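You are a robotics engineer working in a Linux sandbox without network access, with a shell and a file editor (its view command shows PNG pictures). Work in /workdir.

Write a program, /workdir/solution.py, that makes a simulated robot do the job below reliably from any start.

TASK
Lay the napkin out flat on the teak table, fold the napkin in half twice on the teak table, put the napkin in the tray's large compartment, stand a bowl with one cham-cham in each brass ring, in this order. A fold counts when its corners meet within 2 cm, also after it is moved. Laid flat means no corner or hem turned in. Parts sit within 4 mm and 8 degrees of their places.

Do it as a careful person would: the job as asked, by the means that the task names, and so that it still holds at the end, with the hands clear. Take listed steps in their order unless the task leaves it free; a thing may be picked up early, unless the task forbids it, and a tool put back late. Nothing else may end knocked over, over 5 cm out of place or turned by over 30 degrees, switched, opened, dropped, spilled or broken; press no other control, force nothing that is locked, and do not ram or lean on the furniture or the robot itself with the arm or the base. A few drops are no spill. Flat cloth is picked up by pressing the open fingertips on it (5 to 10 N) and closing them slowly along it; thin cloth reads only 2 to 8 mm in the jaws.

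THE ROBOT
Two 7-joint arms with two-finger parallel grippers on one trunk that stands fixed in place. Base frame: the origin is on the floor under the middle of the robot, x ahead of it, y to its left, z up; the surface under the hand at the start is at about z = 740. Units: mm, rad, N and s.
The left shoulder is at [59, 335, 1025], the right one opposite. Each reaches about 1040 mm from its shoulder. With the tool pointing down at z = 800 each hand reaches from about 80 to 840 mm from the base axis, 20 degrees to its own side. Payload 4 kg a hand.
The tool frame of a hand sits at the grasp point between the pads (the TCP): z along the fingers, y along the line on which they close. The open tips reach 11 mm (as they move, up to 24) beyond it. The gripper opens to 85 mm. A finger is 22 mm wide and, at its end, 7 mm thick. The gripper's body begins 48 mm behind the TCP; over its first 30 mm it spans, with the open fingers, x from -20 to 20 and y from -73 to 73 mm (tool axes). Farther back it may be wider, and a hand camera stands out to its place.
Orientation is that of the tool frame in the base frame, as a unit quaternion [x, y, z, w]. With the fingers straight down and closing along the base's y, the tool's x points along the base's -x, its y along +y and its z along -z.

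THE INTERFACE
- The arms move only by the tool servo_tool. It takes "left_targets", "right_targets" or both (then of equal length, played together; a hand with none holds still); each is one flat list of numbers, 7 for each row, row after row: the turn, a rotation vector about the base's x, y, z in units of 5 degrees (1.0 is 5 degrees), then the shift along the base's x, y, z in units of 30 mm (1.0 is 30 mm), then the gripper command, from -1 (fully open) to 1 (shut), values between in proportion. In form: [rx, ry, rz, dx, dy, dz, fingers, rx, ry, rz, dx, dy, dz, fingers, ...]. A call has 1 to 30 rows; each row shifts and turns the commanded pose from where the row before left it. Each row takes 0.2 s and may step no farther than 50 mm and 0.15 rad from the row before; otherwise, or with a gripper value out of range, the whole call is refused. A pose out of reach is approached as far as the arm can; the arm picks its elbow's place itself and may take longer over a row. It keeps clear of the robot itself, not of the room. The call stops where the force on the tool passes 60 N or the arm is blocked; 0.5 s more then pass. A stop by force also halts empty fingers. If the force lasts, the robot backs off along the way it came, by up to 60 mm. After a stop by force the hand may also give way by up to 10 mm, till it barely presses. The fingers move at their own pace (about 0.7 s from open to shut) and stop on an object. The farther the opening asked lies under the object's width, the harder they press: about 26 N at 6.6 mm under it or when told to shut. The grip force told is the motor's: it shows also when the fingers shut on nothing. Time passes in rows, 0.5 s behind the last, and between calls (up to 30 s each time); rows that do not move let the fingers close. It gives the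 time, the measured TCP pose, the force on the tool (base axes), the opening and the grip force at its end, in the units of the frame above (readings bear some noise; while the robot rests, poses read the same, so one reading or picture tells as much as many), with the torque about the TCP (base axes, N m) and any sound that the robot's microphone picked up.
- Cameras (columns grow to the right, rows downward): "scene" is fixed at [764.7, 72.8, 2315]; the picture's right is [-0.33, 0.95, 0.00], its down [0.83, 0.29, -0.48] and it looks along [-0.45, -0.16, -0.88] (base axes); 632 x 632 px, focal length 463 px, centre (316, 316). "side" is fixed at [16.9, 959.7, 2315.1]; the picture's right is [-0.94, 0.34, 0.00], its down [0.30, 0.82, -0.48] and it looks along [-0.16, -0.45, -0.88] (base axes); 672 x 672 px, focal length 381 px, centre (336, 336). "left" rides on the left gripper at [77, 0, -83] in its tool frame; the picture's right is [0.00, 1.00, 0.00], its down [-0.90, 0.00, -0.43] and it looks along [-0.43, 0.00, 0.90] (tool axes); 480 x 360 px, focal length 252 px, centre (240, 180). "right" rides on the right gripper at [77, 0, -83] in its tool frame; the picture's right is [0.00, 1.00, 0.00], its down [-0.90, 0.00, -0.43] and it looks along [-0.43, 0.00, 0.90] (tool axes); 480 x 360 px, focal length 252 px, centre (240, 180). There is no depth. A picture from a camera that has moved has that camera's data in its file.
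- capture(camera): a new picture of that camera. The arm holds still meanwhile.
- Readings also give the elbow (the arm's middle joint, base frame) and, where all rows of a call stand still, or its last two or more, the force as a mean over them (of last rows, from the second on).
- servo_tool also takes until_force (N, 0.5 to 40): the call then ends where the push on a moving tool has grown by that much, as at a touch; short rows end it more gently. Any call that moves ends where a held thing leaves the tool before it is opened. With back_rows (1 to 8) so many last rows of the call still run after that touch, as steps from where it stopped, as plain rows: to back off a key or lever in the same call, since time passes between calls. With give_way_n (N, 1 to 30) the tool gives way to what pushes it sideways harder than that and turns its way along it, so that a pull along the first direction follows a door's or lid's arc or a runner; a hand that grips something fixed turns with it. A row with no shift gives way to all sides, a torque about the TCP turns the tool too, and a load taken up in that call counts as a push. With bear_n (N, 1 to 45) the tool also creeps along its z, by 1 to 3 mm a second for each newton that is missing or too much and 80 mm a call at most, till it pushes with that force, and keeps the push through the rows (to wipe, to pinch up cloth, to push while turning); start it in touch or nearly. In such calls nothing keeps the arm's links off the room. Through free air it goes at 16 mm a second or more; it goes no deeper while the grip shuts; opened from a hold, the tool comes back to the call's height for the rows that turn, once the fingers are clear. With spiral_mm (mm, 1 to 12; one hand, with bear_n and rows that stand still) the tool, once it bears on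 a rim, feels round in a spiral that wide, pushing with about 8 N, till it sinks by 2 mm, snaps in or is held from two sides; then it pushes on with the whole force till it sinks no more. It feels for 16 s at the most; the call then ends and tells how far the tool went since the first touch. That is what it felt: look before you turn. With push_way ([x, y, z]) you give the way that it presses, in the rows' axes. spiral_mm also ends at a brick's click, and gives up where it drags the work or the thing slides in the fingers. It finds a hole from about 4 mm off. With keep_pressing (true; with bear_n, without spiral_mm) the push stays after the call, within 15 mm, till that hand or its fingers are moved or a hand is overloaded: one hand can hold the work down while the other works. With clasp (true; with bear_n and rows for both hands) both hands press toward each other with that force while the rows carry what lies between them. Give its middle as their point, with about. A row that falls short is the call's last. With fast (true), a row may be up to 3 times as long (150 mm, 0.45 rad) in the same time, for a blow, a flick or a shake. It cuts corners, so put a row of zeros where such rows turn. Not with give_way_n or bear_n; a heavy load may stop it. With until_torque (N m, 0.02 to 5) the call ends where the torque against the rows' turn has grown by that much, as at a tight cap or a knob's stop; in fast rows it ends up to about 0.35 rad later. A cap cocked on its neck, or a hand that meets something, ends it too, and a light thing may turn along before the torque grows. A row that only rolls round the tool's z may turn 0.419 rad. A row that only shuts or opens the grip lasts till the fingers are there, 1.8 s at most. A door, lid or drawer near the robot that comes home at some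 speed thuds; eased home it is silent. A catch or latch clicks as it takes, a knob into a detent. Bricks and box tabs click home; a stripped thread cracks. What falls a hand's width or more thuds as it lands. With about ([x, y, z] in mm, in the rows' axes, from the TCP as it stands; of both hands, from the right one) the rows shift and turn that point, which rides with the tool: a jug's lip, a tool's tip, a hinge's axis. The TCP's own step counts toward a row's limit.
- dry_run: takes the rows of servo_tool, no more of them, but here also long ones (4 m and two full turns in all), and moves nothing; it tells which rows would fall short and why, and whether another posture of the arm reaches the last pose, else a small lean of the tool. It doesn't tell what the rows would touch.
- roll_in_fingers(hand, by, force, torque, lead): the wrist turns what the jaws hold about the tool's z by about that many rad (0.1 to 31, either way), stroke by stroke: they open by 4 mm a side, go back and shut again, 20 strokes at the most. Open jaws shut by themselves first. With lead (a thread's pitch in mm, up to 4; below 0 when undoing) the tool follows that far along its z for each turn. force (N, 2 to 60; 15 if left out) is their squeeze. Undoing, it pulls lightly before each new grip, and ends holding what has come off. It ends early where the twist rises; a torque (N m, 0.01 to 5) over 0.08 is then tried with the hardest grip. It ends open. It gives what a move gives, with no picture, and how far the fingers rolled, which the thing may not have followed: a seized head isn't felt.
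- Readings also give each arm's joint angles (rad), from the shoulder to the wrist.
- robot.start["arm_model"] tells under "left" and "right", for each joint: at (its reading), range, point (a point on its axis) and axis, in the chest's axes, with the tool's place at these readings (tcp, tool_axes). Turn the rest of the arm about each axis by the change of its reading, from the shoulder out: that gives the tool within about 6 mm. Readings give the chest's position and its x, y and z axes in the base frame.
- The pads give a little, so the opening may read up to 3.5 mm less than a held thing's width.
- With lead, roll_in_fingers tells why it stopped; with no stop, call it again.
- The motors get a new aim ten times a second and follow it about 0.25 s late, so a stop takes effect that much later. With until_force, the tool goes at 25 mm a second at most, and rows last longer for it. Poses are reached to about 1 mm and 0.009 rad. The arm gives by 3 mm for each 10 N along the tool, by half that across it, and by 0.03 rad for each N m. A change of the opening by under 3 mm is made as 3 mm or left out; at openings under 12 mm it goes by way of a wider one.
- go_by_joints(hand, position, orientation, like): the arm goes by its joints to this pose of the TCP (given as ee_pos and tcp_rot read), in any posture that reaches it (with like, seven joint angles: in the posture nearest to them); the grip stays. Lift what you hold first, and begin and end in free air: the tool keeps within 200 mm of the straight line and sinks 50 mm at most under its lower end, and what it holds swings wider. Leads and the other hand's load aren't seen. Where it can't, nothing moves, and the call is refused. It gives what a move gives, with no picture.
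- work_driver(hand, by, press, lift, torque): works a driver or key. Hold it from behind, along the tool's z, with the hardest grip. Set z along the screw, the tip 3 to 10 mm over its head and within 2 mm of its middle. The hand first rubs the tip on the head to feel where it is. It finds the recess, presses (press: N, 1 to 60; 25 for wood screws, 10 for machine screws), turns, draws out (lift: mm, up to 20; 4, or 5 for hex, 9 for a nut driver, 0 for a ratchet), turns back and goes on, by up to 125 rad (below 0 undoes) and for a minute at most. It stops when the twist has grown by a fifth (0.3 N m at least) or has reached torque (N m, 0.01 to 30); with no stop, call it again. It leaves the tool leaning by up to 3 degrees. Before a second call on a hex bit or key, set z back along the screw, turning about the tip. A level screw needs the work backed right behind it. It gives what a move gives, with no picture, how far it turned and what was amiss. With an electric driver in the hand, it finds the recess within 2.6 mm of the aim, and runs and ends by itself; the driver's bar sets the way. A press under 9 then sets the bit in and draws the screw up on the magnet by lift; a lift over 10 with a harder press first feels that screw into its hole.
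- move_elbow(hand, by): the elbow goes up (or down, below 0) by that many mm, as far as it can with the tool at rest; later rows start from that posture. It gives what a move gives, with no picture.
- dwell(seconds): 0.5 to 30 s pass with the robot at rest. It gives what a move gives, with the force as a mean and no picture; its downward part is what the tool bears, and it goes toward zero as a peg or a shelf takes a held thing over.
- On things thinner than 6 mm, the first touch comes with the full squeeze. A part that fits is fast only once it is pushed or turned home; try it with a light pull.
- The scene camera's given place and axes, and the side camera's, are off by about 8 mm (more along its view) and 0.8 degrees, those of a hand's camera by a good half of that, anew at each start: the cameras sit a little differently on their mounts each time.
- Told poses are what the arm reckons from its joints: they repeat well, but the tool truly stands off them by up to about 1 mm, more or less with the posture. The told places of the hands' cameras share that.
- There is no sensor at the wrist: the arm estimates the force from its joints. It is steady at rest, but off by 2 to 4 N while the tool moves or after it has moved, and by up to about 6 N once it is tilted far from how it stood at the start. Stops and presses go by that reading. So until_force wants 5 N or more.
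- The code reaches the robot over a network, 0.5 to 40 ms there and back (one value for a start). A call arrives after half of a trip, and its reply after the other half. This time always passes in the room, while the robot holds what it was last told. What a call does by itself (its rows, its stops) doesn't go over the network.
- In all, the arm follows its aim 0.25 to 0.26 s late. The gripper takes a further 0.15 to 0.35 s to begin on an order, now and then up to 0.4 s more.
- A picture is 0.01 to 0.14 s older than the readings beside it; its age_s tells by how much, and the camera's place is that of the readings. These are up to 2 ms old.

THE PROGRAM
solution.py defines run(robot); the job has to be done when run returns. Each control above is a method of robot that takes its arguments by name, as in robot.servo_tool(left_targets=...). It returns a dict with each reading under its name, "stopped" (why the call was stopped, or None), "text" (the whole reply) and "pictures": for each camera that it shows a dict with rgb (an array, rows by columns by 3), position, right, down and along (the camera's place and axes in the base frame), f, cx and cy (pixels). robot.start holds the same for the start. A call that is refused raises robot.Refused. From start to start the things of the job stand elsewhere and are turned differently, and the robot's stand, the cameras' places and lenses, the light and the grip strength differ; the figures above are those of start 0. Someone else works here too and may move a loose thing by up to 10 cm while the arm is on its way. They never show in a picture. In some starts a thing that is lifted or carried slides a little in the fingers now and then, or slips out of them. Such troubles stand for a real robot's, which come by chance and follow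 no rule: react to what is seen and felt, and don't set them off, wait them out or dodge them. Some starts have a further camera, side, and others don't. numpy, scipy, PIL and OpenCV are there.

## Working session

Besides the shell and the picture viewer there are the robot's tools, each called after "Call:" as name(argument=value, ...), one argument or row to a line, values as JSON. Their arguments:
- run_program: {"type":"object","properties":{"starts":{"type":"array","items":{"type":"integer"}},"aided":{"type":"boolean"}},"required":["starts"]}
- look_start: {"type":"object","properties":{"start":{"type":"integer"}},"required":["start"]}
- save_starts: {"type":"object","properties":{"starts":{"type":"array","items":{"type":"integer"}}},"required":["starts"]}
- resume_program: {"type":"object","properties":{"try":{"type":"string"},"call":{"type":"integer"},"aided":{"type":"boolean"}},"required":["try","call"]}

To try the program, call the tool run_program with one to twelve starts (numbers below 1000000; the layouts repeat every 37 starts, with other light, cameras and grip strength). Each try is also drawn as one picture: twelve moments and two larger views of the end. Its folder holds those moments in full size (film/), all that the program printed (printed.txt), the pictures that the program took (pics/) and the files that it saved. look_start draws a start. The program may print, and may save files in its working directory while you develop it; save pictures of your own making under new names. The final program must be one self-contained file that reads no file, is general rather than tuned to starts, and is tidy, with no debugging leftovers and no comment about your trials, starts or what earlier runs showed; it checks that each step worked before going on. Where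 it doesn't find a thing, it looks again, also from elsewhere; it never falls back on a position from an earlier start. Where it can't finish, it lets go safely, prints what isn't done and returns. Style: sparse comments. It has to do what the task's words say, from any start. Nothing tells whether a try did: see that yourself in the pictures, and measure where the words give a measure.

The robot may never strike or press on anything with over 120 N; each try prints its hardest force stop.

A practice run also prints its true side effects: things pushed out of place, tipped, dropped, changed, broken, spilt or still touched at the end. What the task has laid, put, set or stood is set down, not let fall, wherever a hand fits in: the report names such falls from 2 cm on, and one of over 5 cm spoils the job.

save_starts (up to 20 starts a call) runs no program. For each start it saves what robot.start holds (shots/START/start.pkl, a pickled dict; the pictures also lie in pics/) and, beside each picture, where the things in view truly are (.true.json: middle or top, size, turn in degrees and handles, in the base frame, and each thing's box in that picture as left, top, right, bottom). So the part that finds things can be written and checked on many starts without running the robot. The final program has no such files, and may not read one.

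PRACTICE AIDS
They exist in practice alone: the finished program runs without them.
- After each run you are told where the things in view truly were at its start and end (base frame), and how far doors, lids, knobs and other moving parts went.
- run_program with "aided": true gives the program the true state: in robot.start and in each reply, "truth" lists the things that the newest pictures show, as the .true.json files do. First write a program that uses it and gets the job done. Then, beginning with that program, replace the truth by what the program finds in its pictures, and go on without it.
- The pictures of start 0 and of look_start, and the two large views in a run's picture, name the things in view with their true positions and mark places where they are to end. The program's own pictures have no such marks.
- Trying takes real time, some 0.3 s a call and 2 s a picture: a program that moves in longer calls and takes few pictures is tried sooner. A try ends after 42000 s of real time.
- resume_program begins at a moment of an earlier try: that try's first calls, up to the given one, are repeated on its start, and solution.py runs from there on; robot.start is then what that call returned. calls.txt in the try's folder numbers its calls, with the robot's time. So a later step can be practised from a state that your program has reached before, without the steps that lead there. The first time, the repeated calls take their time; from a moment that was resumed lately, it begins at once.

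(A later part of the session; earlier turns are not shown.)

```bash
cd /workdir && cat dev/p1.py
```

```text
"""Lay out and fold the napkin, put it in the tray, and serve two bowls of cham-cham."""
import contextlib
import itertools

import cv2
import numpy as np
from scipy import ndimage
from scipy.optimize import minimize
from scipy.spatial.transform import Rotation

TABLE = 740.0
NAPKIN, FIRST_STRIPE, STRIPE_PITCH = 310.0, 31.0, 62.0
TRAY_FLOOR, TRAY_RIM = TABLE + 4, TABLE + 18
RING_TOP, RING_INNER, RING_OUTER = TABLE + 8, 36.0, 41.0
BOWL_RADIUS, BOWL_HEIGHT = 37.5, 28.0
PLATE_RADIUS, PLATE_RIM, PLATE_FLOOR = 70.0, TABLE + 16, TABLE + 5
SWEET_LENGTH, SWEET_WIDTH, SWEET_HEIGHT = 46.0, 24.0, 20.0

HANDS = ('left', 'right')
SIDE = {'left': 1, 'right': -1}
OTHER = {'left': 'right', 'right': 'left'}
SHOULDER = {hand: np.array([59.0, 335.0 * side, 1025.0]) for hand, side in SIDE.items()}
CAMERA_AT = np.array([77.0, 0.0, -83.0])
CAMERA_AXES = np.array([[0, 1, 0], [-0.9027, 0, -0.4302], [-0.4302, 0, 0.9027]])
UPPER_ARM, FOREARM, WRIST = 420.8, 314.4, 309.5
DOWN = Rotation.from_quat([0, 1, 0, 0])
OPEN = 85.0
CLEAR, CARRY = TABLE + 100, 38.0
CLOTH, LANE = TABLE + 1.4, 355.0
FOLD_DRAG, FIRST_BIAS, SECOND_BIAS, STOW_IN, STOW_WIDTH = 45, 0, 0, 18, 46


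class Trouble(Exception):
    """A step did not work out."""


def norm(v):
    return float(np.linalg.norm(v))


def unit(v):
    return np.asarray(v, float) / (norm(v) + 1e-9)


def heading(v):
    return float(np.degrees(np.arctan2(v[1], v[0])))


def way(degrees):
    return np.array([np.cos(np.radians(degrees)), np.sin(np.radians(degrees))])


def left_of(v):
    return np.array([-v[1], v[0]])


# ---------------------------------------------------------------- pictures

def mount_offset(picture):
    """Shift (mm) and roll (rad) of a hand camera on its mount, from the edges of the open pads."""
    edges = [((11, 44, 6), (11, 44, -23.5), (0, 1, 0), 2), ((11, 49.2, -2), (11, 49.2, -23.5), (0, -1, 0), 2),
             ((11, 45, -25.5), (11, 48.2, -25.5), (0, 0, 1), 2), ((11, 43, 8.7), (11, 44, 8.7), (0, 0, 1), 0),
             ((-11, 42.5, 4), (-11, 42.5, -20), (-1, 0, 0), 0), ((7, 42.5, 11.8), (-6, 42.5, 11.8), (0, 0, 1), 0)]
    pairs, channels = [], []
    for (start, end, brighter, channel), side in itertools.product(edges, (1, -1)):
        line = np.linspace(start, end, 8)
        pairs.append(np.stack([line + 0.5 * np.array(brighter), line - 0.5 * np.array(brighter)]) * (1, side, 1))
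        channels += [channel] * 8
    points = (np.concatenate(pairs, 1) - CAMERA_AT) @ CAMERA_AXES.T
    root = np.sqrt(picture['rgb'].astype(np.float32))

    def contrast(image, guesses):
        seen = points - guesses[:, None, None, :3]
        u, v = np.moveaxis(seen[..., :2] / seen[..., 2:] * picture['f'], -1, 0)
        roll = guesses[:, 3, None, None] / 200
        where = [picture['cy'] - 0.5 + v + roll * u, picture['cx'] - 0.5 + u - roll * v, np.broadcast_to(channels, u.shape)]
        level = ndimage.map_coordinates(image, where, order=1)
        return (level[:, 0] - level[:, 1]).mean(1)

    grid = np.mgrid[-11:12, -11:12, -18:19:2, 0:1].reshape(4, -1).T.astype(float)
    best = grid[np.argmax(contrast(cv2.GaussianBlur(root, (0, 0), 1.5), grid))]
    fine = cv2.GaussianBlur(root, (0, 0), 0.8)
    best = minimize(lambda guess: -contrast(fine, guess[None])[0], best, method='Nelder-Mead',
                    options={'initial_simplex': np.vstack([best, best + np.eye(4)]), 'xatol': 0.03, 'fatol': 1e-3}).x
    return best[:3] - (0, 0, 1), best[3] / 200


class Shot:
    """A picture from a hand camera, with the mount's offset taken out."""

    def __init__(self, picture, offset, past_fingers=False):
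        axes = np.array([picture['right'], picture['down'], picture['along']], float)
        self.rgb = picture['rgb'].astype(np.float32)
        self.centre = np.array(picture['position']) + offset[0] @ axes
        self.axes = Rotation.from_rotvec([0, 0, offset[1]]).as_matrix() @ axes
        self.f, self.cx, self.cy = picture['f'], picture['cx'], picture['cy']
        self.past_fingers = past_fingers

    def sample(self, points):
        """The colours at these points, and which of them are in view and clear of the open fingers."""
        seen = (points - self.centre) @ self.axes.T
        u, v = np.moveaxis(seen[..., :2] / np.maximum(seen[..., 2:], 1) * self.f, -1, 0)
        inside = (abs(u) < self.cx - 2) & (abs(v) < self.cy - 2)
        clear = (v < 25 + 0.5 * np.maximum(abs(u) - 135, 0)) | ((abs(u) < 64) & (v < 130)) | self.past_fingers
        colours = cv2.remap(self.rgb, (u + self.cx - 0.5).astype(np.float32), (v + self.cy - 0.5).astype(np.float32),
                            cv2.INTER_CUBIC)
        return np.maximum(colours, 0), inside & clear


class Plan:
    """The level z seen from straight above, put together from shots. Rows run along x, columns along y."""

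    def __init__(self, shots, z, centre, half, scale):
        size = np.broadcast_to(2 * np.asarray(half) / scale, 2).astype(int)
        self.shots, self.scale, self.origin = shots, scale, np.asarray(centre[:2], float) - half
        self.xy = self.origin + scale * np.moveaxis(np.mgrid[:size[0], :size[1]], 0, -1)
        points = np.dstack([self.xy, np.full(size, z)])
        self.rgb, best = np.zeros((*size, 3), np.float32), np.zeros(size)
        for shot in shots:
            colours, clear = shot.sample(points)
            steepness = clear * (shot.centre[2] - z) / np.linalg.norm(points - shot.centre, axis=-1)
            self.rgb[steepness > best] = colours[steepness > best]
            best = np.maximum(best, steepness)
        self.seen = best > 0
        level = np.log(self.blur(self.rgb, 1.0) + 4)
        self.red, self.yellow, self.light = level[..., 0] - level[..., 1], level[..., 1] - level[..., 2], level[..., 1]
        self.woody = np.minimum(self.red, self.yellow)
        self.teal = self.seen & (self.red < -0.3)

    def blur(self, image, mm):
        return cv2.GaussianBlur(image.astype(np.float32), (0, 0), mm / self.scale)

    def disc(self, mm):
        width = 2 * max(1, round(mm / self.scale)) + 1
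        return cv2.getStructuringElement(cv2.MORPH_ELLIPSE, (width, width))

    def shape(self, mask, operation, mm):
        return cv2.morphologyEx(mask.astype(np.uint8), operation, self.disc(mm)) > 0

    def within(self, centre, radius):
        return np.linalg.norm(self.xy - centre, axis=-1) < radius

    def at(self, image, points):
        index = (np.asarray(points) - self.origin) / self.scale
        return ndimage.map_coordinates(image.astype(np.float32), np.moveaxis(index, -1, 0), order=1)

    def peaks(self, score, least, apart):
        found, score = [], score.copy()
        while score.max() > least:
            index = np.unravel_index(np.argmax(score), score.shape)
            found.append(self.xy[index])
            score[self.within(self.xy[index], apart)] = least
        return found

    def ovals(self, length, width, headings=(0,), fill=None):
        """For each heading and centre, how well an oval with these half axes runs along edges and encloses the fill."""
        root = self.blur(np.sqrt(self.rgb), max(0.8, 0.7 * self.scale))
        gx, gy = (np.gradient(root, axis=axis) for axis in (0, 1))
        gain = self.shape(self.seen, cv2.MORPH_ERODE, 3 * self.scale) / ((gx ** 2 + gy ** 2).sum(-1) + 0.25)
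        edges = ((gx + 1j * gy) ** 2).sum(-1) * gain
        reach = int(length / self.scale) + 6
        grid = self.scale * np.moveaxis(np.mgrid[-reach:reach + 1, -reach:reach + 1], 0, -1)
        scores = []
        for along in map(way, headings):
            level = np.linalg.norm(grid @ np.array([along / length, left_of(along) / width]).T, axis=-1)
            normal = np.gradient(level, axis=0) + 1j * np.gradient(level, axis=1) + 1e-9
            outside = (level - 1) / abs(normal)
            band = np.exp(-0.5 * outside ** 2)
            turn = band * (normal / abs(normal)) ** 2 / band.sum()
            scores.append(correlate(edges.real, turn.real) + correlate(edges.imag, turn.imag))
            if fill is not None:
                inner, outer = outside < 0, (outside > 0) & (outside < 5)
                scores[-1] += correlate(fill, inner / inner.sum() - outer / outer.sum())
        return np.array(scores)

    def share(self, mask, radius):
        """For each centre, the share of a disc that the mask covers."""
        return correlate(mask & self.seen, self.disc(radius) / self.disc(radius).sum())


def correlate(image, kernel):
    return cv2.filter2D(image.astype(np.float32), -1, kernel, borderType=cv2.BORDER_CONSTANT)


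def largest(mask, weight=None):
    labels, count = ndimage.label(mask)
    if not count:
        return mask
    return labels == 1 + np.argmax(ndimage.sum(mask if weight is None else weight, labels, range(1, count + 1)))


def find_table(plan):
    """Lower and upper corner of the teak top."""
    wood = plan.seen & (plan.woody > 0.22)
    if not wood.any():
        return None
    typical = np.percentile(plan.light[wood], 70)
    top = plan.shape(wood & (plan.light > typical - 0.65), cv2.MORPH_OPEN, 8)
    top = ndimage.binary_fill_holes(largest(plan.shape(top | plan.teal, cv2.MORPH_CLOSE, 8)))
    ends = []
    for axis in (1, 0):
        rows = np.flatnonzero(top.any(1 - axis))
        part = (slice(None), rows) if axis else (rows, slice(None))
        share = top[part].sum(axis) / np.maximum(plan.seen[part].sum(axis), 20)
        ends.append(np.flatnonzero(largest(ndimage.binary_closing(share > 0.4, np.ones(15))))[[0, -1]])
    return plan.origin + plan.scale * np.array(ends).T


def find_tray(plan):
    """Lower and upper corner of the tray's rim."""
    tray = largest(plan.shape(plan.shape(plan.teal, cv2.MORPH_CLOSE, 8), cv2.MORPH_OPEN, 6))
    if tray.sum() * plan.scale ** 2 < 15000:
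        return None
    return np.array([plan.xy[tray].min(0), plan.xy[tray].max(0)])


def find_rings(plan):
    brass = plan.seen & (plan.red > -0.2)
    reach = int((RING_OUTER + 5) / plan.scale)
    radius = plan.scale * np.hypot(*np.mgrid[-reach:reach + 1, -reach:reach + 1])
    ring = (radius > RING_INNER) & (radius < RING_OUTER)
    around = (abs(radius - RING_INNER + 2) < 2) | (abs(radius - RING_OUTER - 2) < 2)
    score = correlate(plan.blur(brass, 0.8), ring / ring.sum() - around / around.sum())
    return plan.peaks(score, 0.35, 2 * RING_OUTER)


def find_dishes(plan, radius, allowed=True):
    """Centres of round grey or white dishes, the clearest first."""
    grey = plan.share((plan.red < 0.3) & ~plan.teal & (plan.light > 3), radius - 4) > 0.6
    return plan.peaks(plan.ovals(radius, radius)[0] * grey * allowed, 0.4, 1.7 * radius)


def find_sweets(plan, allowed=True):
    """Centre and heading of each cham-cham, the clearest first."""
    headings = np.arange(0, 180, 6)
    cream = np.clip((plan.yellow - plan.red) / 0.2, 0, 1.2) * (plan.red < 0.36) * ~plan.teal
    scores = plan.ovals(SWEET_LENGTH / 2, SWEET_WIDTH / 2, headings, cream)
    best = scores.max(0) * (plan.share(cream > 0.4, 8) > 0.7) * allowed
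    return [(centre, headings[np.argmax([plan.at(score, [centre])[0] for score in scores])])
            for centre in plan.peaks(best, 0.85, SWEET_WIDTH - 2)]


class Corner:
    """A tip of the napkin's outline: its place, the ways its two edges leave it, and how like a true corner it is."""

    def __init__(self, index, place, ahead, back):
        self.index, self.place, self.ahead, self.back = index, place, ahead, back
        self.inward = unit(left_of(ahead) - left_of(back))
        self.angle = float(np.degrees(np.arccos(np.clip(ahead @ back, -1, 1))))
        self.square = self.pattern = 0.0

    @property
    def clean(self):
        return self.square > 0.85 and self.pattern > 0.5


class Cloth:
    """The napkin as it lies in a plan."""

    def __init__(self, plan, allowed):
        self.plan = plan
        pale = plan.seen & allowed & (plan.red > -0.2) & (plan.light > 2.6)
        pink = plan.red - plan.yellow
        pink = np.maximum(pink - plan.blur(pink, 9), 0)
        stripes = pale & (pink > 0.13) & (plan.woody < 0.35)
        core = largest(plan.shape(pale & (plan.woody < 0.3), cv2.MORPH_OPEN, 4), stripes)
        if (core & stripes).sum() * plan.scale ** 2 < 300:
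            raise Trouble('the napkin is not in view')
        white = np.median(plan.woody[core])
        self.mask = self.grow(plan.shape(stripes & core, cv2.MORPH_DILATE, 5) & (plan.woody < white + 0.08), ~pale, white)
        self.pink = plan.blur(np.minimum(pink, 0.14) * self.mask, 1.5)
        self.area = self.mask.sum() * plan.scale ** 2
        self.centre = plan.xy[self.mask].mean(0)
        self.whole = not (plan.shape(self.mask, cv2.MORPH_DILATE, 4) & ~np.pad(plan.seen[1:-1, 1:-1], 1)).any()
        self.outline = self.trace()
        self.corners = self.find_corners()

    def grow(self, seeds, barred, white):
        """Floods from the stripes and from plain wood, so that glare beside the cloth goes to the wood."""
        plan = self.plan
        markers = np.where(barred | plan.shape(plan.woody > white + 0.24, cv2.MORPH_ERODE, 2), 1, 2 * seeds)
        relief = np.dstack([250 * plan.woody + 60, 70 * np.log(plan.blur(plan.rgb[..., 2], 1) + 4) - 150, 0 * plan.woody])
        flooded = cv2.watershed(np.clip(relief, 0, 255).astype(np.uint8), markers.astype(np.int32))
        mask = plan.blur(np.select([flooded == 2, flooded < 0], [1, 0.5]), 1.2) > 0.5
        return ndimage.binary_fill_holes(largest(plan.shape(mask, cv2.MORPH_OPEN, 2), seeds))

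    def trace(self):
        """The outline, counterclockwise, a point for each millimetre."""
        contour = max(cv2.findContours(self.mask.astype(np.uint8), cv2.RETR_EXTERNAL, cv2.CHAIN_APPROX_NONE)[0], key=len)
        points = self.plan.origin + self.plan.scale * contour[:, 0, ::-1]
        if cv2.contourArea(points.astype(np.float32), oriented=True) < 0:
            points = points[::-1]
        points = ndimage.gaussian_filter1d(points, 1.0, axis=0, mode='wrap')
        run = np.r_[0, np.cumsum(np.linalg.norm(np.diff(points, axis=0), axis=1))]
        return np.column_stack([np.interp(np.arange(0, run[-1]), run, column) for column in points.T])

    def find_corners(self):
        outline = self.outline
        ahead, back = np.roll(outline, -14, 0) - outline, np.roll(outline, 14, 0) - outline
        inner = np.degrees(np.arctan2(back[:, 1], back[:, 0]) - np.arctan2(ahead[:, 1], ahead[:, 0])) % 360
        corners = []
        for index in np.flatnonzero((inner < 140) & (inner == ndimage.minimum_filter1d(inner, 25, mode='wrap'))):
            arms = [np.take(outline, index + sign * np.arange(5, 26), 0, mode='wrap') for sign in (1, -1)]
            ways = [unit(arm[10:].mean(0) - arm[:11].mean(0)) for arm in arms]
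            normals = np.array([left_of(w) for w in ways])
            place = np.linalg.lstsq(normals, [n @ arm.mean(0) for n, arm in zip(normals, arms)], rcond=None)[0]
            corner = Corner(index, place if norm(place - outline[index]) < 7 else outline[index], *ways)
            self.judge(corner)
            corners.append(corner)
        return corners

    def judge(self, corner):
        """Compares the outline with a right angle, and the stripes with those of a true corner."""
        sides = np.array([way(heading(corner.inward) + turn) for turn in (-45, 45)])
        grid = np.moveaxis(np.mgrid[-13:28:2, -13:28:2], 0, -1)
        cloth, quadrant = self.plan.at(self.mask, corner.place + grid @ sides), (grid > 0).all(-1)
        weight = np.exp(-np.linalg.norm(grid, axis=-1) / 15)
        corner.square = 1 - (weight * abs(cloth - quadrant)).sum() / (weight * quadrant).sum()
        grid = np.moveaxis(np.mgrid[4:50:2, 4:50:2], 0, -1)
        stripes = np.exp(-0.5 * ((grid - FIRST_STRIPE) / 4) ** 2).sum(-1)
        seen = self.plan.at(self.pink, corner.place + grid @ sides) + 1e-6 * grid[..., 0]
        corner.pattern = float(np.corrcoef(seen.ravel(), stripes.ravel())[0, 1])

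    def quadrangle(self):
        """The corners near right, far right, far left and near left, by lines fitted to the sides."""
        box = cv2.boxPoints(cv2.minAreaRect(self.outline.astype(np.float32)))
        if cv2.contourArea(box, oriented=True) < 0:
            box = box[::-1]
        box = np.roll(box, -np.argmax((np.roll(box, -1, 0) - box)[:, 0] / np.linalg.norm(np.roll(box, -1, 0) - box, axis=1)), 0)
        sides = np.roll(box, -1, 0) - box
        gaps = np.array([(self.outline - start) @ left_of(unit(side)) for start, side in zip(box, sides)])
        lines = []
        for k in range(4):
            points = self.outline[np.argmin(gaps, 0) == k]
            line = cv2.fitLine(points.astype(np.float32), cv2.DIST_HUBER, 0, 0.01, 0.01).ravel()
            lines.append((left_of(line[:2]), left_of(line[:2]) @ line[2:]))
        return np.array([np.linalg.lstsq([lines[k - 1][0], lines[k][0]], [lines[k - 1][1], lines[k][1]], rcond=None)[0]
                         for k in range(4)])

    def skew(self):
        corners = self.quadrangle()
        return heading(corners[1:3].sum(0) - corners[::3].sum(0))

    def lies_flat(self):
        corners = self.quadrangle()
        sides = np.linalg.norm(np.roll(corners, -1, 0) - corners, axis=1)
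        cut = max(np.linalg.norm(self.outline - corner, axis=1).min() for corner in corners)
        return self.whole and abs(sides - NAPKIN - 3).max() < 12 and cut < 9 and self.area > 0.96 * NAPKIN ** 2
```

```bash
cd /workdir && cat dev/p2.py
```

```text
# ---------------------------------------------------------------- arms

def pose(xy, z, yaw, width, lean=(0, 0)):
    """Place of the fingertips, turn about the vertical, lean of the fingers toward x and y (degrees), and opening."""
    return np.array([xy[0], xy[1], z, yaw, lean[0], lean[1], width], float)


def changed(p, shift=(0, 0), z=None, width=None):
    return pose(p[:2] + shift, p[2] if z is None else z, p[3], p[6] if width is None else width, p[4:6])


def tool_frame(p):
    turn = Rotation.from_rotvec(np.radians([p[5], -p[4], 0])) * Rotation.from_euler('z', p[3], degrees=True) * DOWN
    beyond = np.sqrt(57 ** 2 - (p[6] / 2 - 6.3) ** 2) - 32.7
    return p[:3] - beyond * turn.apply([0, 0, 1]), turn


def posture(hand, p):
    """Joint angles for a pose with the elbow up, or None where the pose is out of easy reach."""
    tcp, turn = tool_frame(p)
    fingers = turn.apply([0, 0, 1])
    wrist = tcp - WRIST * fingers - SHOULDER[hand]
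    span = norm(wrist)
    if not 265 < span < 716:
        return None
    upper = np.arccos(wrist[2] / span) - np.arccos((UPPER_ARM ** 2 + span ** 2 - FOREARM ** 2) / (2 * UPPER_ARM * span))
    elbow = np.arccos((span ** 2 - UPPER_ARM ** 2 - FOREARM ** 2) / (2 * UPPER_ARM * FOREARM))
    bend = np.arccos(np.clip(np.append(np.sin(upper + elbow) * unit(wrist[:2]), np.cos(upper + elbow)) @ fingers, -1, 1))
    if bend > np.radians(107):
        return None
    swing, roll = SIDE[hand] * np.radians([heading(wrist), p[3] - heading(wrist)])
    return np.array([-swing, upper, 0, elbow, 0, bend, np.pi - roll])


def reaches(hand, p):
    return posture(hand, p) is not None


def leaned(hand, p, along=None, most=66):
    """The pose with the least extra lean that brings it into reach."""
    along = unit(p[:2] - SHOULDER[hand][:2]) if along is None else along
    for lean in sorted(range(-most, most + 1, 2), key=abs):
        tried = pose(p, p[2], p[3], p[6], p[4:6] + lean * along)
        if reaches(hand, tried):
            return tried
    raise Trouble(f'a place is out of the {hand} hand\'s reach')


def yaws(hand, xy, yaw, period):
    """All turns of that kind that the wrist can take at this place."""
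    outward = heading(np.asarray(xy[:2]) - SHOULDER[hand][:2])
    return [turn for turn in yaw % period + np.arange(-720, 720, period) if 12 < SIDE[hand] * (turn - outward) < 348]


def nearest(values, to):
    return min(values, key=lambda value: norm(value - to))


def view(hand, at, distance, yaw):
    """An open hand whose camera has this point in the clear part of its picture, as steeply as the arm allows."""
    outward = unit(at[:2] - SHOULDER[hand][:2])
    for lean in sorted(range(-30, 67, 3), key=abs):
        p = pose((0, 0), 0, yaw, OPEN, lean * outward - 10 * way(yaw))
        tcp, turn = tool_frame(p)
        p[:3] = at - turn.apply(CAMERA_AT + distance * np.array([-0.174, 0, 0.985])) - tcp
        if reaches(hand, p):
            return p
    raise Trouble(f'the {hand} camera cannot get a place into view')


def gap_between(first, second):
    """Room between two upright hands, each taken as discs for its wrist, camera and knuckles."""
    radii = np.array([54, 42, 25, 25])
    discs = [p[:2] + np.array([(0, 0), -77 * way(p[3]), 38 * way(p[3] + 90), 38 * way(p[3] - 90)]) for p in (first, second)]
    return (np.linalg.norm(discs[0][:, None] - discs[1], axis=-1) - radii - radii[:, None]).min()


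class Arms:
    """Both arms, moved through poses. A leg maps hands to poses; it may also give a step (mm) and a least count of rows."""

    def __init__(self, robot):
        self.robot, self.reading = robot, dict(robot.start)
        self.offsets = {hand: mount_offset(robot.start['pictures'][hand]) for hand in HANDS}
        self.pose = {hand: self.measured(hand, OPEN) for hand in HANDS}

    def measured(self, hand, width):
        turn, tcp = Rotation.from_quat(self.reading[hand + '_tcp_rot']), np.array(self.reading[hand + '_ee_pos'])
        fingers = turn.apply([0, 0, 1])
        p = pose((0, 0), 0, 0, width, np.degrees(np.arccos(np.clip(-fingers[2], -1, 1))) * unit(fingers[:2]))
        origin, unturned = tool_frame(p)
        yaw = np.degrees((turn * unturned.inv()).as_rotvec() @ -fingers)
        rough = heading(tcp - WRIST * fingers - SHOULDER[hand])
        rough += SIDE[hand] * (180 - np.degrees(self.reading[hand + '_joint angles'][6]))
        p[:4] = *(tcp - origin), yaw + 360 * round((rough - yaw) / 360)
        return p

    def width(self, hand):
        return self.reading[hand + '_grip_width']

    def force(self, hand):
        return np.array(self.reading[hand + '_ft_force'])

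    def look(self, hand, past_fingers=False):
        return Shot(self.robot.capture(camera=hand)['pictures'][hand], self.offsets[hand], past_fingers)

    def move(self, *legs, rest=0):
        hands = [hand for hand in HANDS if any(hand in leg for leg in legs)]
        path = [{hand: self.pose[hand] for hand in hands}]
        for leg in legs:
            start = path[-1]
            change = {hand: leg.get(hand, start[hand]) - start[hand] for hand in hands}
            shift = max(norm(tool_frame(start[hand] + change[hand])[0] - tool_frame(start[hand])[0]) for hand in hands)
            turn = max(abs(change[hand][3]) + norm(change[hand][4:6]) for hand in hands)
            count = int(np.ceil(max(leg.get('rows', 1), shift / leg.get('step', 44), turn / 8.4)))
            path += [{hand: start[hand] + change[hand] * (k + 1) / count for hand in hands} for k in range(count)]
        path += path[-1:] * rest
        for first in range(0, len(path) - 1, 30):
            self.play(path[first:first + 31])

    def play(self, path):
        rows = {}
        for hand in path[0]:
            frames = [tool_frame(poses[hand]) for poses in path]
            rows[hand + '_targets'] = [
                float(value) for (here, turn), (there, new_turn), poses in zip(frames, frames[1:], path[1:])
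                for value in (*(new_turn * turn.inv()).as_rotvec(degrees=True) / 5, *(there - here) / 30,
                              np.clip(1 - 2 * poses[hand][6] / OPEN, -1, 1))]
        self.follow(path[-1], self.robot.servo_tool, **rows)

    def follow(self, targets, control, **arguments):
        try:
            self.reading.update(control(**arguments))
        except self.robot.Refused as refusal:
            raise Trouble(f'a move was refused: {refusal}') from None
        short = any(norm(tool_frame(p)[0] - self.reading[hand + '_ee_pos']) > 12 for hand, p in targets.items())
        if short or self.reading['stopped'] or 'out of reach' in self.reading['text']:
            self.pose.update({hand: self.measured(hand, p[6]) for hand, p in targets.items()})
            raise Trouble(self.reading['stopped'] or 'a hand fell short')
        self.pose.update(targets)

    def route(self, start, targets):
        """Legs along straight lines, leaning where the way leaves easy reach."""
        count = 1 + int(max(norm(p[:3] - start[hand][:3]) for hand, p in targets.items()) / 130)
        return [{hand: leaned(hand, start[hand] + (p - start[hand]) * (k + 1) / count) for hand, p in targets.items()}
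                for k in range(count)]

    def travel(self, targets):
        """Takes empty hands over all that is on the table. A hand with no target steps aside."""
        targets = {hand: targets.get(hand, pose((300, 620 * SIDE[hand]), 1030, 100 * SIDE[hand], OPEN)) for hand in HANDS}

        def high(poses):
            return {hand: leaned(hand, changed(p, z=max(p[2], CLEAR))) for hand, p in poses.items()}

        if min(p[2] for p in self.pose.values()) < CLEAR - 1:
            self.move(high(self.pose))
        above = high(targets)
        try:
            self.move(*self.route(self.pose, above), rest=1)
            astray = [hand for hand in HANDS if abs(self.reading[hand + '_joint angles'][2]) > 1.5]
        except Trouble:
            astray = sorted(HANDS, key=lambda hand: SIDE[hand] * (self.pose[hand][1] - above[hand][1]))
        for hand in astray:
            tcp, turn = tool_frame(above[hand])
            self.follow({hand: above[hand]}, self.robot.go_by_joints, hand=hand, position=tcp.tolist(),
                        orientation=turn.as_quat().tolist(), like=posture(hand, above[hand]).tolist())
        if astray or min(p[2] for p in targets.values()) < CLEAR:
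            self.move(targets, rest=2)
```

```bash
cd /workdir && cat dev/p3.py
```

```text
# ---------------------------------------------------------------- the table

class Scene:
    """What was last seen on the teak table."""

    def __init__(self, arms):
        self.arms = arms
        self.tray = self.plate = self.napkin = None
        self.bowls, self.shots = [], []
        self.first = [Shot(arms.robot.start['pictures'][hand], arms.offsets[hand]) for hand in HANDS]
        self.table = find_table(Plan(self.first, TABLE, (600, 0), (500, 900), 4))
        if self.table is None:
            self.table = np.array([(300.0, -450.0), (850.0, 450.0)])

    def look_pair(self, centre, spread, distance):
        self.arms.travel({hand: view(hand, np.array([centre[0], centre[1] + spread * side, TABLE]), distance, 90 * side)
                          for hand, side in SIDE.items()})
        return [self.arms.look(hand) for hand in HANDS]

    def look_at(self, hand, at, distance, yaw=None):
        """A plan of the level of this point, from a camera above it."""
        if yaw is None:
            yaw = nearest(yaws(hand, at, self.arms.pose[hand][3], 10), self.arms.pose[hand][3])
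        self.arms.travel({hand: view(hand, at, distance, yaw)})
        return Plan([self.arms.look(hand)], at[2], at, 0.5 * distance, distance / 300)

    def survey(self):
        self.shots = []
        for shift in ((0, 0), (-120, 50), (120, -50)):
            middle = np.array([np.clip(self.table.mean(0)[0] - 60, 450, 640), self.table.mean(0)[1]]) + shift
            self.shots += self.look_pair(middle, 300, 500)
            self.shots += self.look_pair(middle if self.napkin is None or any(shift) else self.napkin, 95, 340)
            missing = self.take_stock()
            if not missing:
                self.first = []
                return
        raise Trouble(f'{missing} cannot be found')

    def take_stock(self):
        """Finds the things in the survey's shots; tells what is missing."""
        if self.first:
            table = find_table(Plan(self.shots + self.first, TABLE, (600, 0), (500, 900), 3))
            if table is None:
                return 'the teak table'
            self.table = table
        area = self.table.mean(0), (self.table[1] - self.table[0]) / 2 + 30, 1.5
        plan = Plan(self.shots, TRAY_RIM, *area)
        tray, plates = find_tray(plan), find_dishes(plan, PLATE_RADIUS, inside(self.table, plan.xy, 30))
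        if tray is None or not plates:
            return 'the tray' if plates else 'the plate'
        self.tray, self.plate = tray, plates[0]
        plan = Plan(self.shots, TABLE + BOWL_HEIGHT, *area)
        self.bowls = find_dishes(plan, BOWL_RADIUS, inside(self.table, plan.xy, 15) & ~plan.within(self.plate, 90))[:2]
        if len(self.bowls) < 2:
            return 'a bowl'
        plan = Plan(self.shots, CLOTH, *area)
        try:
            self.napkin = Cloth(plan, self.off_dishes(plan)).centre
        except Trouble:
            return 'the napkin'

    def dishes(self):
        return [(self.plate, PLATE_RADIUS)] + [(bowl, BOWL_RADIUS) for bowl in self.bowls]

    def off_dishes(self, plan):
        return np.all([inside(self.table, plan.xy, -20)] + [~plan.within(c, radius + 6) for c, radius in self.dishes()], 0)

    def look_at_napkin(self, shots=None):
        for distance in (340, 340, 440, 520):
            shots = shots or self.look_pair(self.napkin, 0.28 * distance, distance)
            plan = Plan(shots, CLOTH, self.napkin, 260, 1.0)
            cloth = Cloth(plan, self.off_dishes(plan))
            self.napkin, shots = cloth.centre, None
            if cloth.whole:
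                break
        return cloth

    def floor(self, xy):
        if inside(self.tray, xy):
            return TRAY_FLOOR
        return PLATE_FLOOR if norm(xy - self.plate) < PLATE_RADIUS - 10 else TABLE

    def free_spot(self, bowl, hands, near, leftmost=-np.inf):
        """The free place nearest to a point where these hands can stand and take this bowl."""
        spots = np.mgrid[tuple(slice(low + 65, high - 65, 10) for low, high in self.table.T)].reshape(2, -1).T
        good = ~inside(self.tray, spots, -70) & (spots[:, 1] > leftmost)
        others = [dish for dish in self.dishes() if norm(dish[0] - bowl) > 30]
        for centre, radius in others + ([] if inside(self.tray, self.napkin) else [(self.napkin, 130)]):
            good &= np.linalg.norm(spots - centre, axis=1) > radius + BOWL_RADIUS + 25
        for hand in hands:
            good &= abs(np.linalg.norm(spots - SHOULDER[hand][:2], axis=1) - 485) < 205
        if not good.any():
            raise Trouble('there is no free place for a bowl')
        return nearest(spots[good], near)


def inside(box, xy, margin=0):
    return ((xy > box[0] + margin) & (xy < box[1] - margin)).all(-1)


def nearer_hand(xy):
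    return 'left' if xy[1] > 0 else 'right'


# ---------------------------------------------------------------- bowls and sweets

class Server:
    """Moves the dishes and the cham-chams."""

    def __init__(self, scene):
        self.scene, self.arms = scene, scene.arms
        self.rings, self.taken_from = [], {}

    def find_bowl(self, hand, index, yaw=None):
        """Looks into a bowl and notes its place; tells how many cham-chams it holds."""
        bowls = self.scene.bowls
        for distance in (210, 380, 210):
            rim = self.scene.floor(bowls[index]) + BOWL_HEIGHT
            plan = self.scene.look_at(hand, np.append(bowls[index], rim), distance, yaw)
            found = find_dishes(plan, BOWL_RADIUS, ~plan.within(bowls[1 - index], 50) & ~plan.within(self.scene.plate, 70))
            if found:
                moved, bowls[index] = norm(found[0] - bowls[index]), found[0]
                if moved < 25 and distance < 300:
                    plan = Plan(plan.shots, rim - 14, found[0], 60, 0.8)
                    return len(find_sweets(plan, plan.within(found[0], 19)))
        raise Trouble('a bowl is not where it was')

    def find_loose_sweet(self):
        """The hand for a cham-cham that is in no bowl, its centre and its heading."""
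        scene = self.scene

        def loose(plan):
            allowed = [inside(scene.table, plan.xy)] + [~plan.within(bowl, BOWL_RADIUS + 8) for bowl in scene.bowls]
            return find_sweets(plan, np.all(allowed, 0))

        def places():
            yield scene.plate
            scene.survey()
            plan = Plan(scene.shots, TABLE + 12, scene.table.mean(0), (scene.table[1] - scene.table[0]) / 2, 1.5)
            yield from (centre for centre, _ in loose(plan))
            yield from (scene.plate, *scene.bowls, (scene.plate + np.mean(scene.bowls, 0)) / 2)

        for place in places():
            hand = nearer_hand(place + (0, 100))
            for distance in (270, 190, 190):
                found = loose(scene.look_at(hand, np.append(place, scene.floor(place) + SWEET_HEIGHT / 2), distance))
                if not found:
                    break
                centre, along = min(found, key=lambda sweet: norm(sweet[0] - place))
                if distance < 200 and norm(centre - place) < 15:
                    return hand, centre, along
                place = centre
        raise Trouble('no loose cham-cham can be found')

    def take(self, hand, grip, squeezed, thickness):
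        """Comes down round a thing, grips it and lifts it just clear of the dishes."""
        arms = self.arms
        above = leaned(hand, changed(grip, z=TABLE + 65))
        arms.move({hand: above}, {hand: changed(grip, z=grip[2] + 22), 'step': 22}, {hand: grip, 'step': 11})
        self.taken_from[hand] = grip
        arms.move({hand: changed(grip, width=squeezed), 'rows': 3}, rest=2)
        if abs(arms.width(hand) - thickness) > 4:
            raise Trouble('the grip missed')
        lift = TABLE + CARRY - self.scene.floor(grip[:2])
        arms.move({hand: changed(grip, z=grip[2] + lift, width=squeezed), 'step': 14})

    def carry(self, hand, to):
        arms = self.arms
        thickness = arms.width(hand)
        arms.move(*(dict(leg, step=32) for leg in arms.route(arms.pose, {hand: to})), rest=2)
        if arms.width(hand) < thickness - 2:
            raise Trouble('a thing has slipped out')

    def set_down(self, hand, at):
        held = self.arms.pose[hand][6]
        self.arms.move({hand: changed(at, z=at[2] + 7, width=held), 'step': 14},
                       {hand: changed(at, width=held), 'step': 4}, rest=2)
        self.taken_from.pop(hand, None)
        self.arms.move({hand: at, 'rows': 3}, {}, {hand: changed(at, z=at[2] + 30), 'step': 15})

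    def put_back(self):
        """Returns whatever a hand still holds to where it came from."""
        for hand, grip in list(self.taken_from.items()):
            del self.taken_from[hand]
            held = self.arms.pose[hand]
            if self.arms.width(hand) > held[6] + 1.5:
                height = grip[2] + TABLE + CARRY - self.scene.floor(grip[:2])
                self.arms.move({hand: changed(held, z=height), 'step': 14})
                self.carry(hand, changed(grip, z=height, width=held[6]))
                self.set_down(hand, grip)

    def fill(self, index):
        """Sees to it that a bowl holds a cham-cham."""
        scene, arms = self.scene, self.arms
        if self.find_bowl(nearer_hand(scene.bowls[index]), index):
            return
        hand, centre, along = self.find_loose_sweet()
        bowl = scene.bowls[index]
        yaw = nearest(yaws(hand, centre, along, 180), arms.pose[hand][3])
        grip = leaned(hand, pose(centre, scene.floor(centre) + 5, yaw, 40), most=16)
        arms.travel({hand: changed(grip, z=CLEAR)})
        self.take(hand, grip, SWEET_WIDTH - 3, SWEET_WIDTH)
        yaw = nearest(yaws(hand, bowl, yaw, 10), yaw)
        self.carry(hand, leaned(hand, changed(arms.pose[hand], bowl + 45 * way(yaw) - centre) + (0, 0, 0, yaw - grip[3], 0, 0, 0)))
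        plan = Plan([arms.look(hand)], scene.floor(bowl) + BOWL_HEIGHT, bowl, 90, 0.8)
        found = find_dishes(plan, BOWL_RADIUS, plan.within(bowl, 40))
        if not found:
            raise Trouble('a bowl is not where it was')
        scene.bowls[index] = found[0]
        down = leaned(hand, pose(found[0], scene.floor(bowl) + 9.5, yaw, 34), most=16)
        self.carry(hand, changed(down, z=arms.pose[hand][2], width=arms.pose[hand][6]))
        self.set_down(hand, down)
        if not self.find_bowl(hand, index):
            raise Trouble('the cham-cham is not in the bowl')

    def bowl_grips(self, hand, index, goal):
        """Poses for taking a bowl and for standing it at the goal, leaning alike so that it stays level."""
        scene = self.scene
        others = [dish for k, dish in enumerate(scene.dishes()) if k != index + 1]

        def options(place, lean):
            for yaw in yaws(hand, place, 0, 15):
                grip = pose(place, scene.floor(place) + 15, yaw, OPEN, lean * way(yaw))
                fingers = [place + side * 46 * way(yaw + 90) for side in (1, -1)]
                free = all(norm(finger - centre) > radius + 13 for finger in fingers for centre, radius in others)
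                across = not inside(scene.tray, place) or abs(way(yaw)[0]) > 0.6
                if free and across and reaches(hand, grip) and reaches(hand, changed(grip, z=grip[2] + CARRY)):
                    yield grip

        for lean in sorted(range(-15, 16, 3), key=abs):
            pairs = list(itertools.product(options(scene.bowls[index], lean), options(goal, lean)))
            if pairs:
                return min(pairs, key=lambda pair: abs(pair[0][3] - pair[1][3]) + 0.3 * abs(pair[1][3] - 160 * SIDE[hand]))

    def move_bowl(self, hand, index, goal, ring=None):
        scene, arms = self.scene, self.arms
        grips = self.bowl_grips(hand, index, goal)
        if grips:
            sweets = self.find_bowl(hand, index, grips[0][3])
            grips = self.bowl_grips(hand, index, goal)
        if not grips:
            raise Trouble('a bowl cannot be gripped')
        grip, down = grips
        arms.travel({hand: changed(grip, z=CLEAR)})
        self.take(hand, grip, 68, 2 * BOWL_RADIUS)
        held = changed(down, z=arms.pose[hand][2], width=68)
        if ring is not None:
            self.carry(hand, leaned(hand, changed(held, 50 * way(held[3]))))
            found = find_rings(Plan([arms.look(hand)], RING_TOP, goal, 85, 0.5))
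            if not found or norm(nearest(found, goal) - goal) > 30:
                raise Trouble('a ring is not where it was')
            goal = self.rings[ring] = nearest(found, goal)
        self.carry(hand, changed(held, goal - held[:2]))
        plan = Plan([arms.look(hand, past_fingers=True)], TABLE + CARRY + BOWL_HEIGHT, goal, 60, 0.5)
        seen = plan.peaks(plan.ovals(BOWL_RADIUS, BOWL_RADIUS)[0] * plan.within(goal, 16), 0.3, 50)
        slide = ((seen[0] - goal) @ way(held[3])) * way(held[3]) if seen else 0
        self.set_down(hand, changed(down, goal - slide - down[:2]))
        scene.bowls[index] = goal
        if self.find_bowl(hand, index, down[3]) < sweets:
            raise Trouble('a cham-cham has left its bowl')

    def find_places(self):
        """Notes the rings; one that a bowl hides is taken to be where it was, unless the tray has moved."""
        scene = self.scene
        middle = np.array([scene.tray[0, 0] + 55, scene.tray[:, 1].mean(), RING_TOP])
        hand = nearer_hand(middle)
        for yaw in (90, 270, 180):
            self.arms.travel({hand: view(hand, middle, 300, yaw * SIDE[hand])})
            rings = find_rings(Plan([self.arms.look(hand)], RING_TOP, middle, (110, 130), 0.6))
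            for bowl in scene.bowls:
                if inside(scene.tray, bowl) and all(norm(bowl - ring) > 50 for ring in rings):
                    rings.append(nearest([ring for ring in self.rings if norm(ring - bowl) < 25] or [bowl], bowl))
            if len(rings) == 2:
                self.rings = sorted(rings, key=lambda ring: ring[1])
                return
        raise Trouble('the rings cannot be found')

    def stand(self, index, ring):
        """Takes a bowl to a ring, by way of the table where no hand reaches both, until it sits in its middle."""
        scene = self.scene
        for _ in range(4):
            bowl, goal = scene.bowls[index], self.rings[ring]
            hands = [hand for hand in (nearer_hand(goal), OTHER[nearer_hand(goal)]) if self.bowl_grips(hand, index, goal)]
            if not hands:
                self.move_bowl(nearer_hand(bowl), index, scene.free_spot(bowl, HANDS, (bowl + goal) / 2))
                continue
            self.move_bowl(hands[0], index, goal, ring)
            if norm(scene.bowls[index] - self.rings[ring]) < 3.2:
                return
        raise Trouble('a bowl does not sit in its ring')

    def serve(self):
        scene = self.scene
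        scene.survey()
        for index in (0, 1):
            self.fill(index)
        self.find_places()
        order = min(((0, 1), (1, 0)), key=lambda order: sum(
            np.sqrt(norm(scene.bowls[index] - ring)) for index, ring in zip(order, self.rings)))
        for ring, index in enumerate(order):
            if norm(scene.bowls[index] - self.rings[ring]) > 3.2:
                self.stand(index, ring)
        for ring, index in enumerate(order):
            sweets = self.find_bowl(nearer_hand(self.rings[ring]), index)
            if sweets != 1 or norm(scene.bowls[index] - self.rings[ring]) > 6:
                raise Trouble('a ring is not served')

    def push_plate(self, by):
        """Slides the plate to the left with shut fingers."""
        hand = 'left'
        plan = self.scene.look_at(hand, np.append(self.scene.plate, PLATE_RIM), 300, 180)
        found = find_dishes(plan, PLATE_RADIUS)
        if not found or norm(found[0] - self.scene.plate) > 15:
            raise Trouble('the plate is not where it was')
        start = leaned(hand, pose(found[0] - (0, PLATE_RADIUS + 17), TABLE + 7, 180, 0))
        end = leaned(hand, changed(start, (0, by + 9)))
        self.arms.travel({hand: changed(start, z=CLEAR)})
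        self.arms.move({hand: changed(start, z=TABLE + 35)}, {hand: start, 'step': 14}, {hand: end, 'step': 5}, {},
                       {hand: changed(end, (0, -8)), 'step': 8})
        self.scene.plate = found[0] + (0, by)
```

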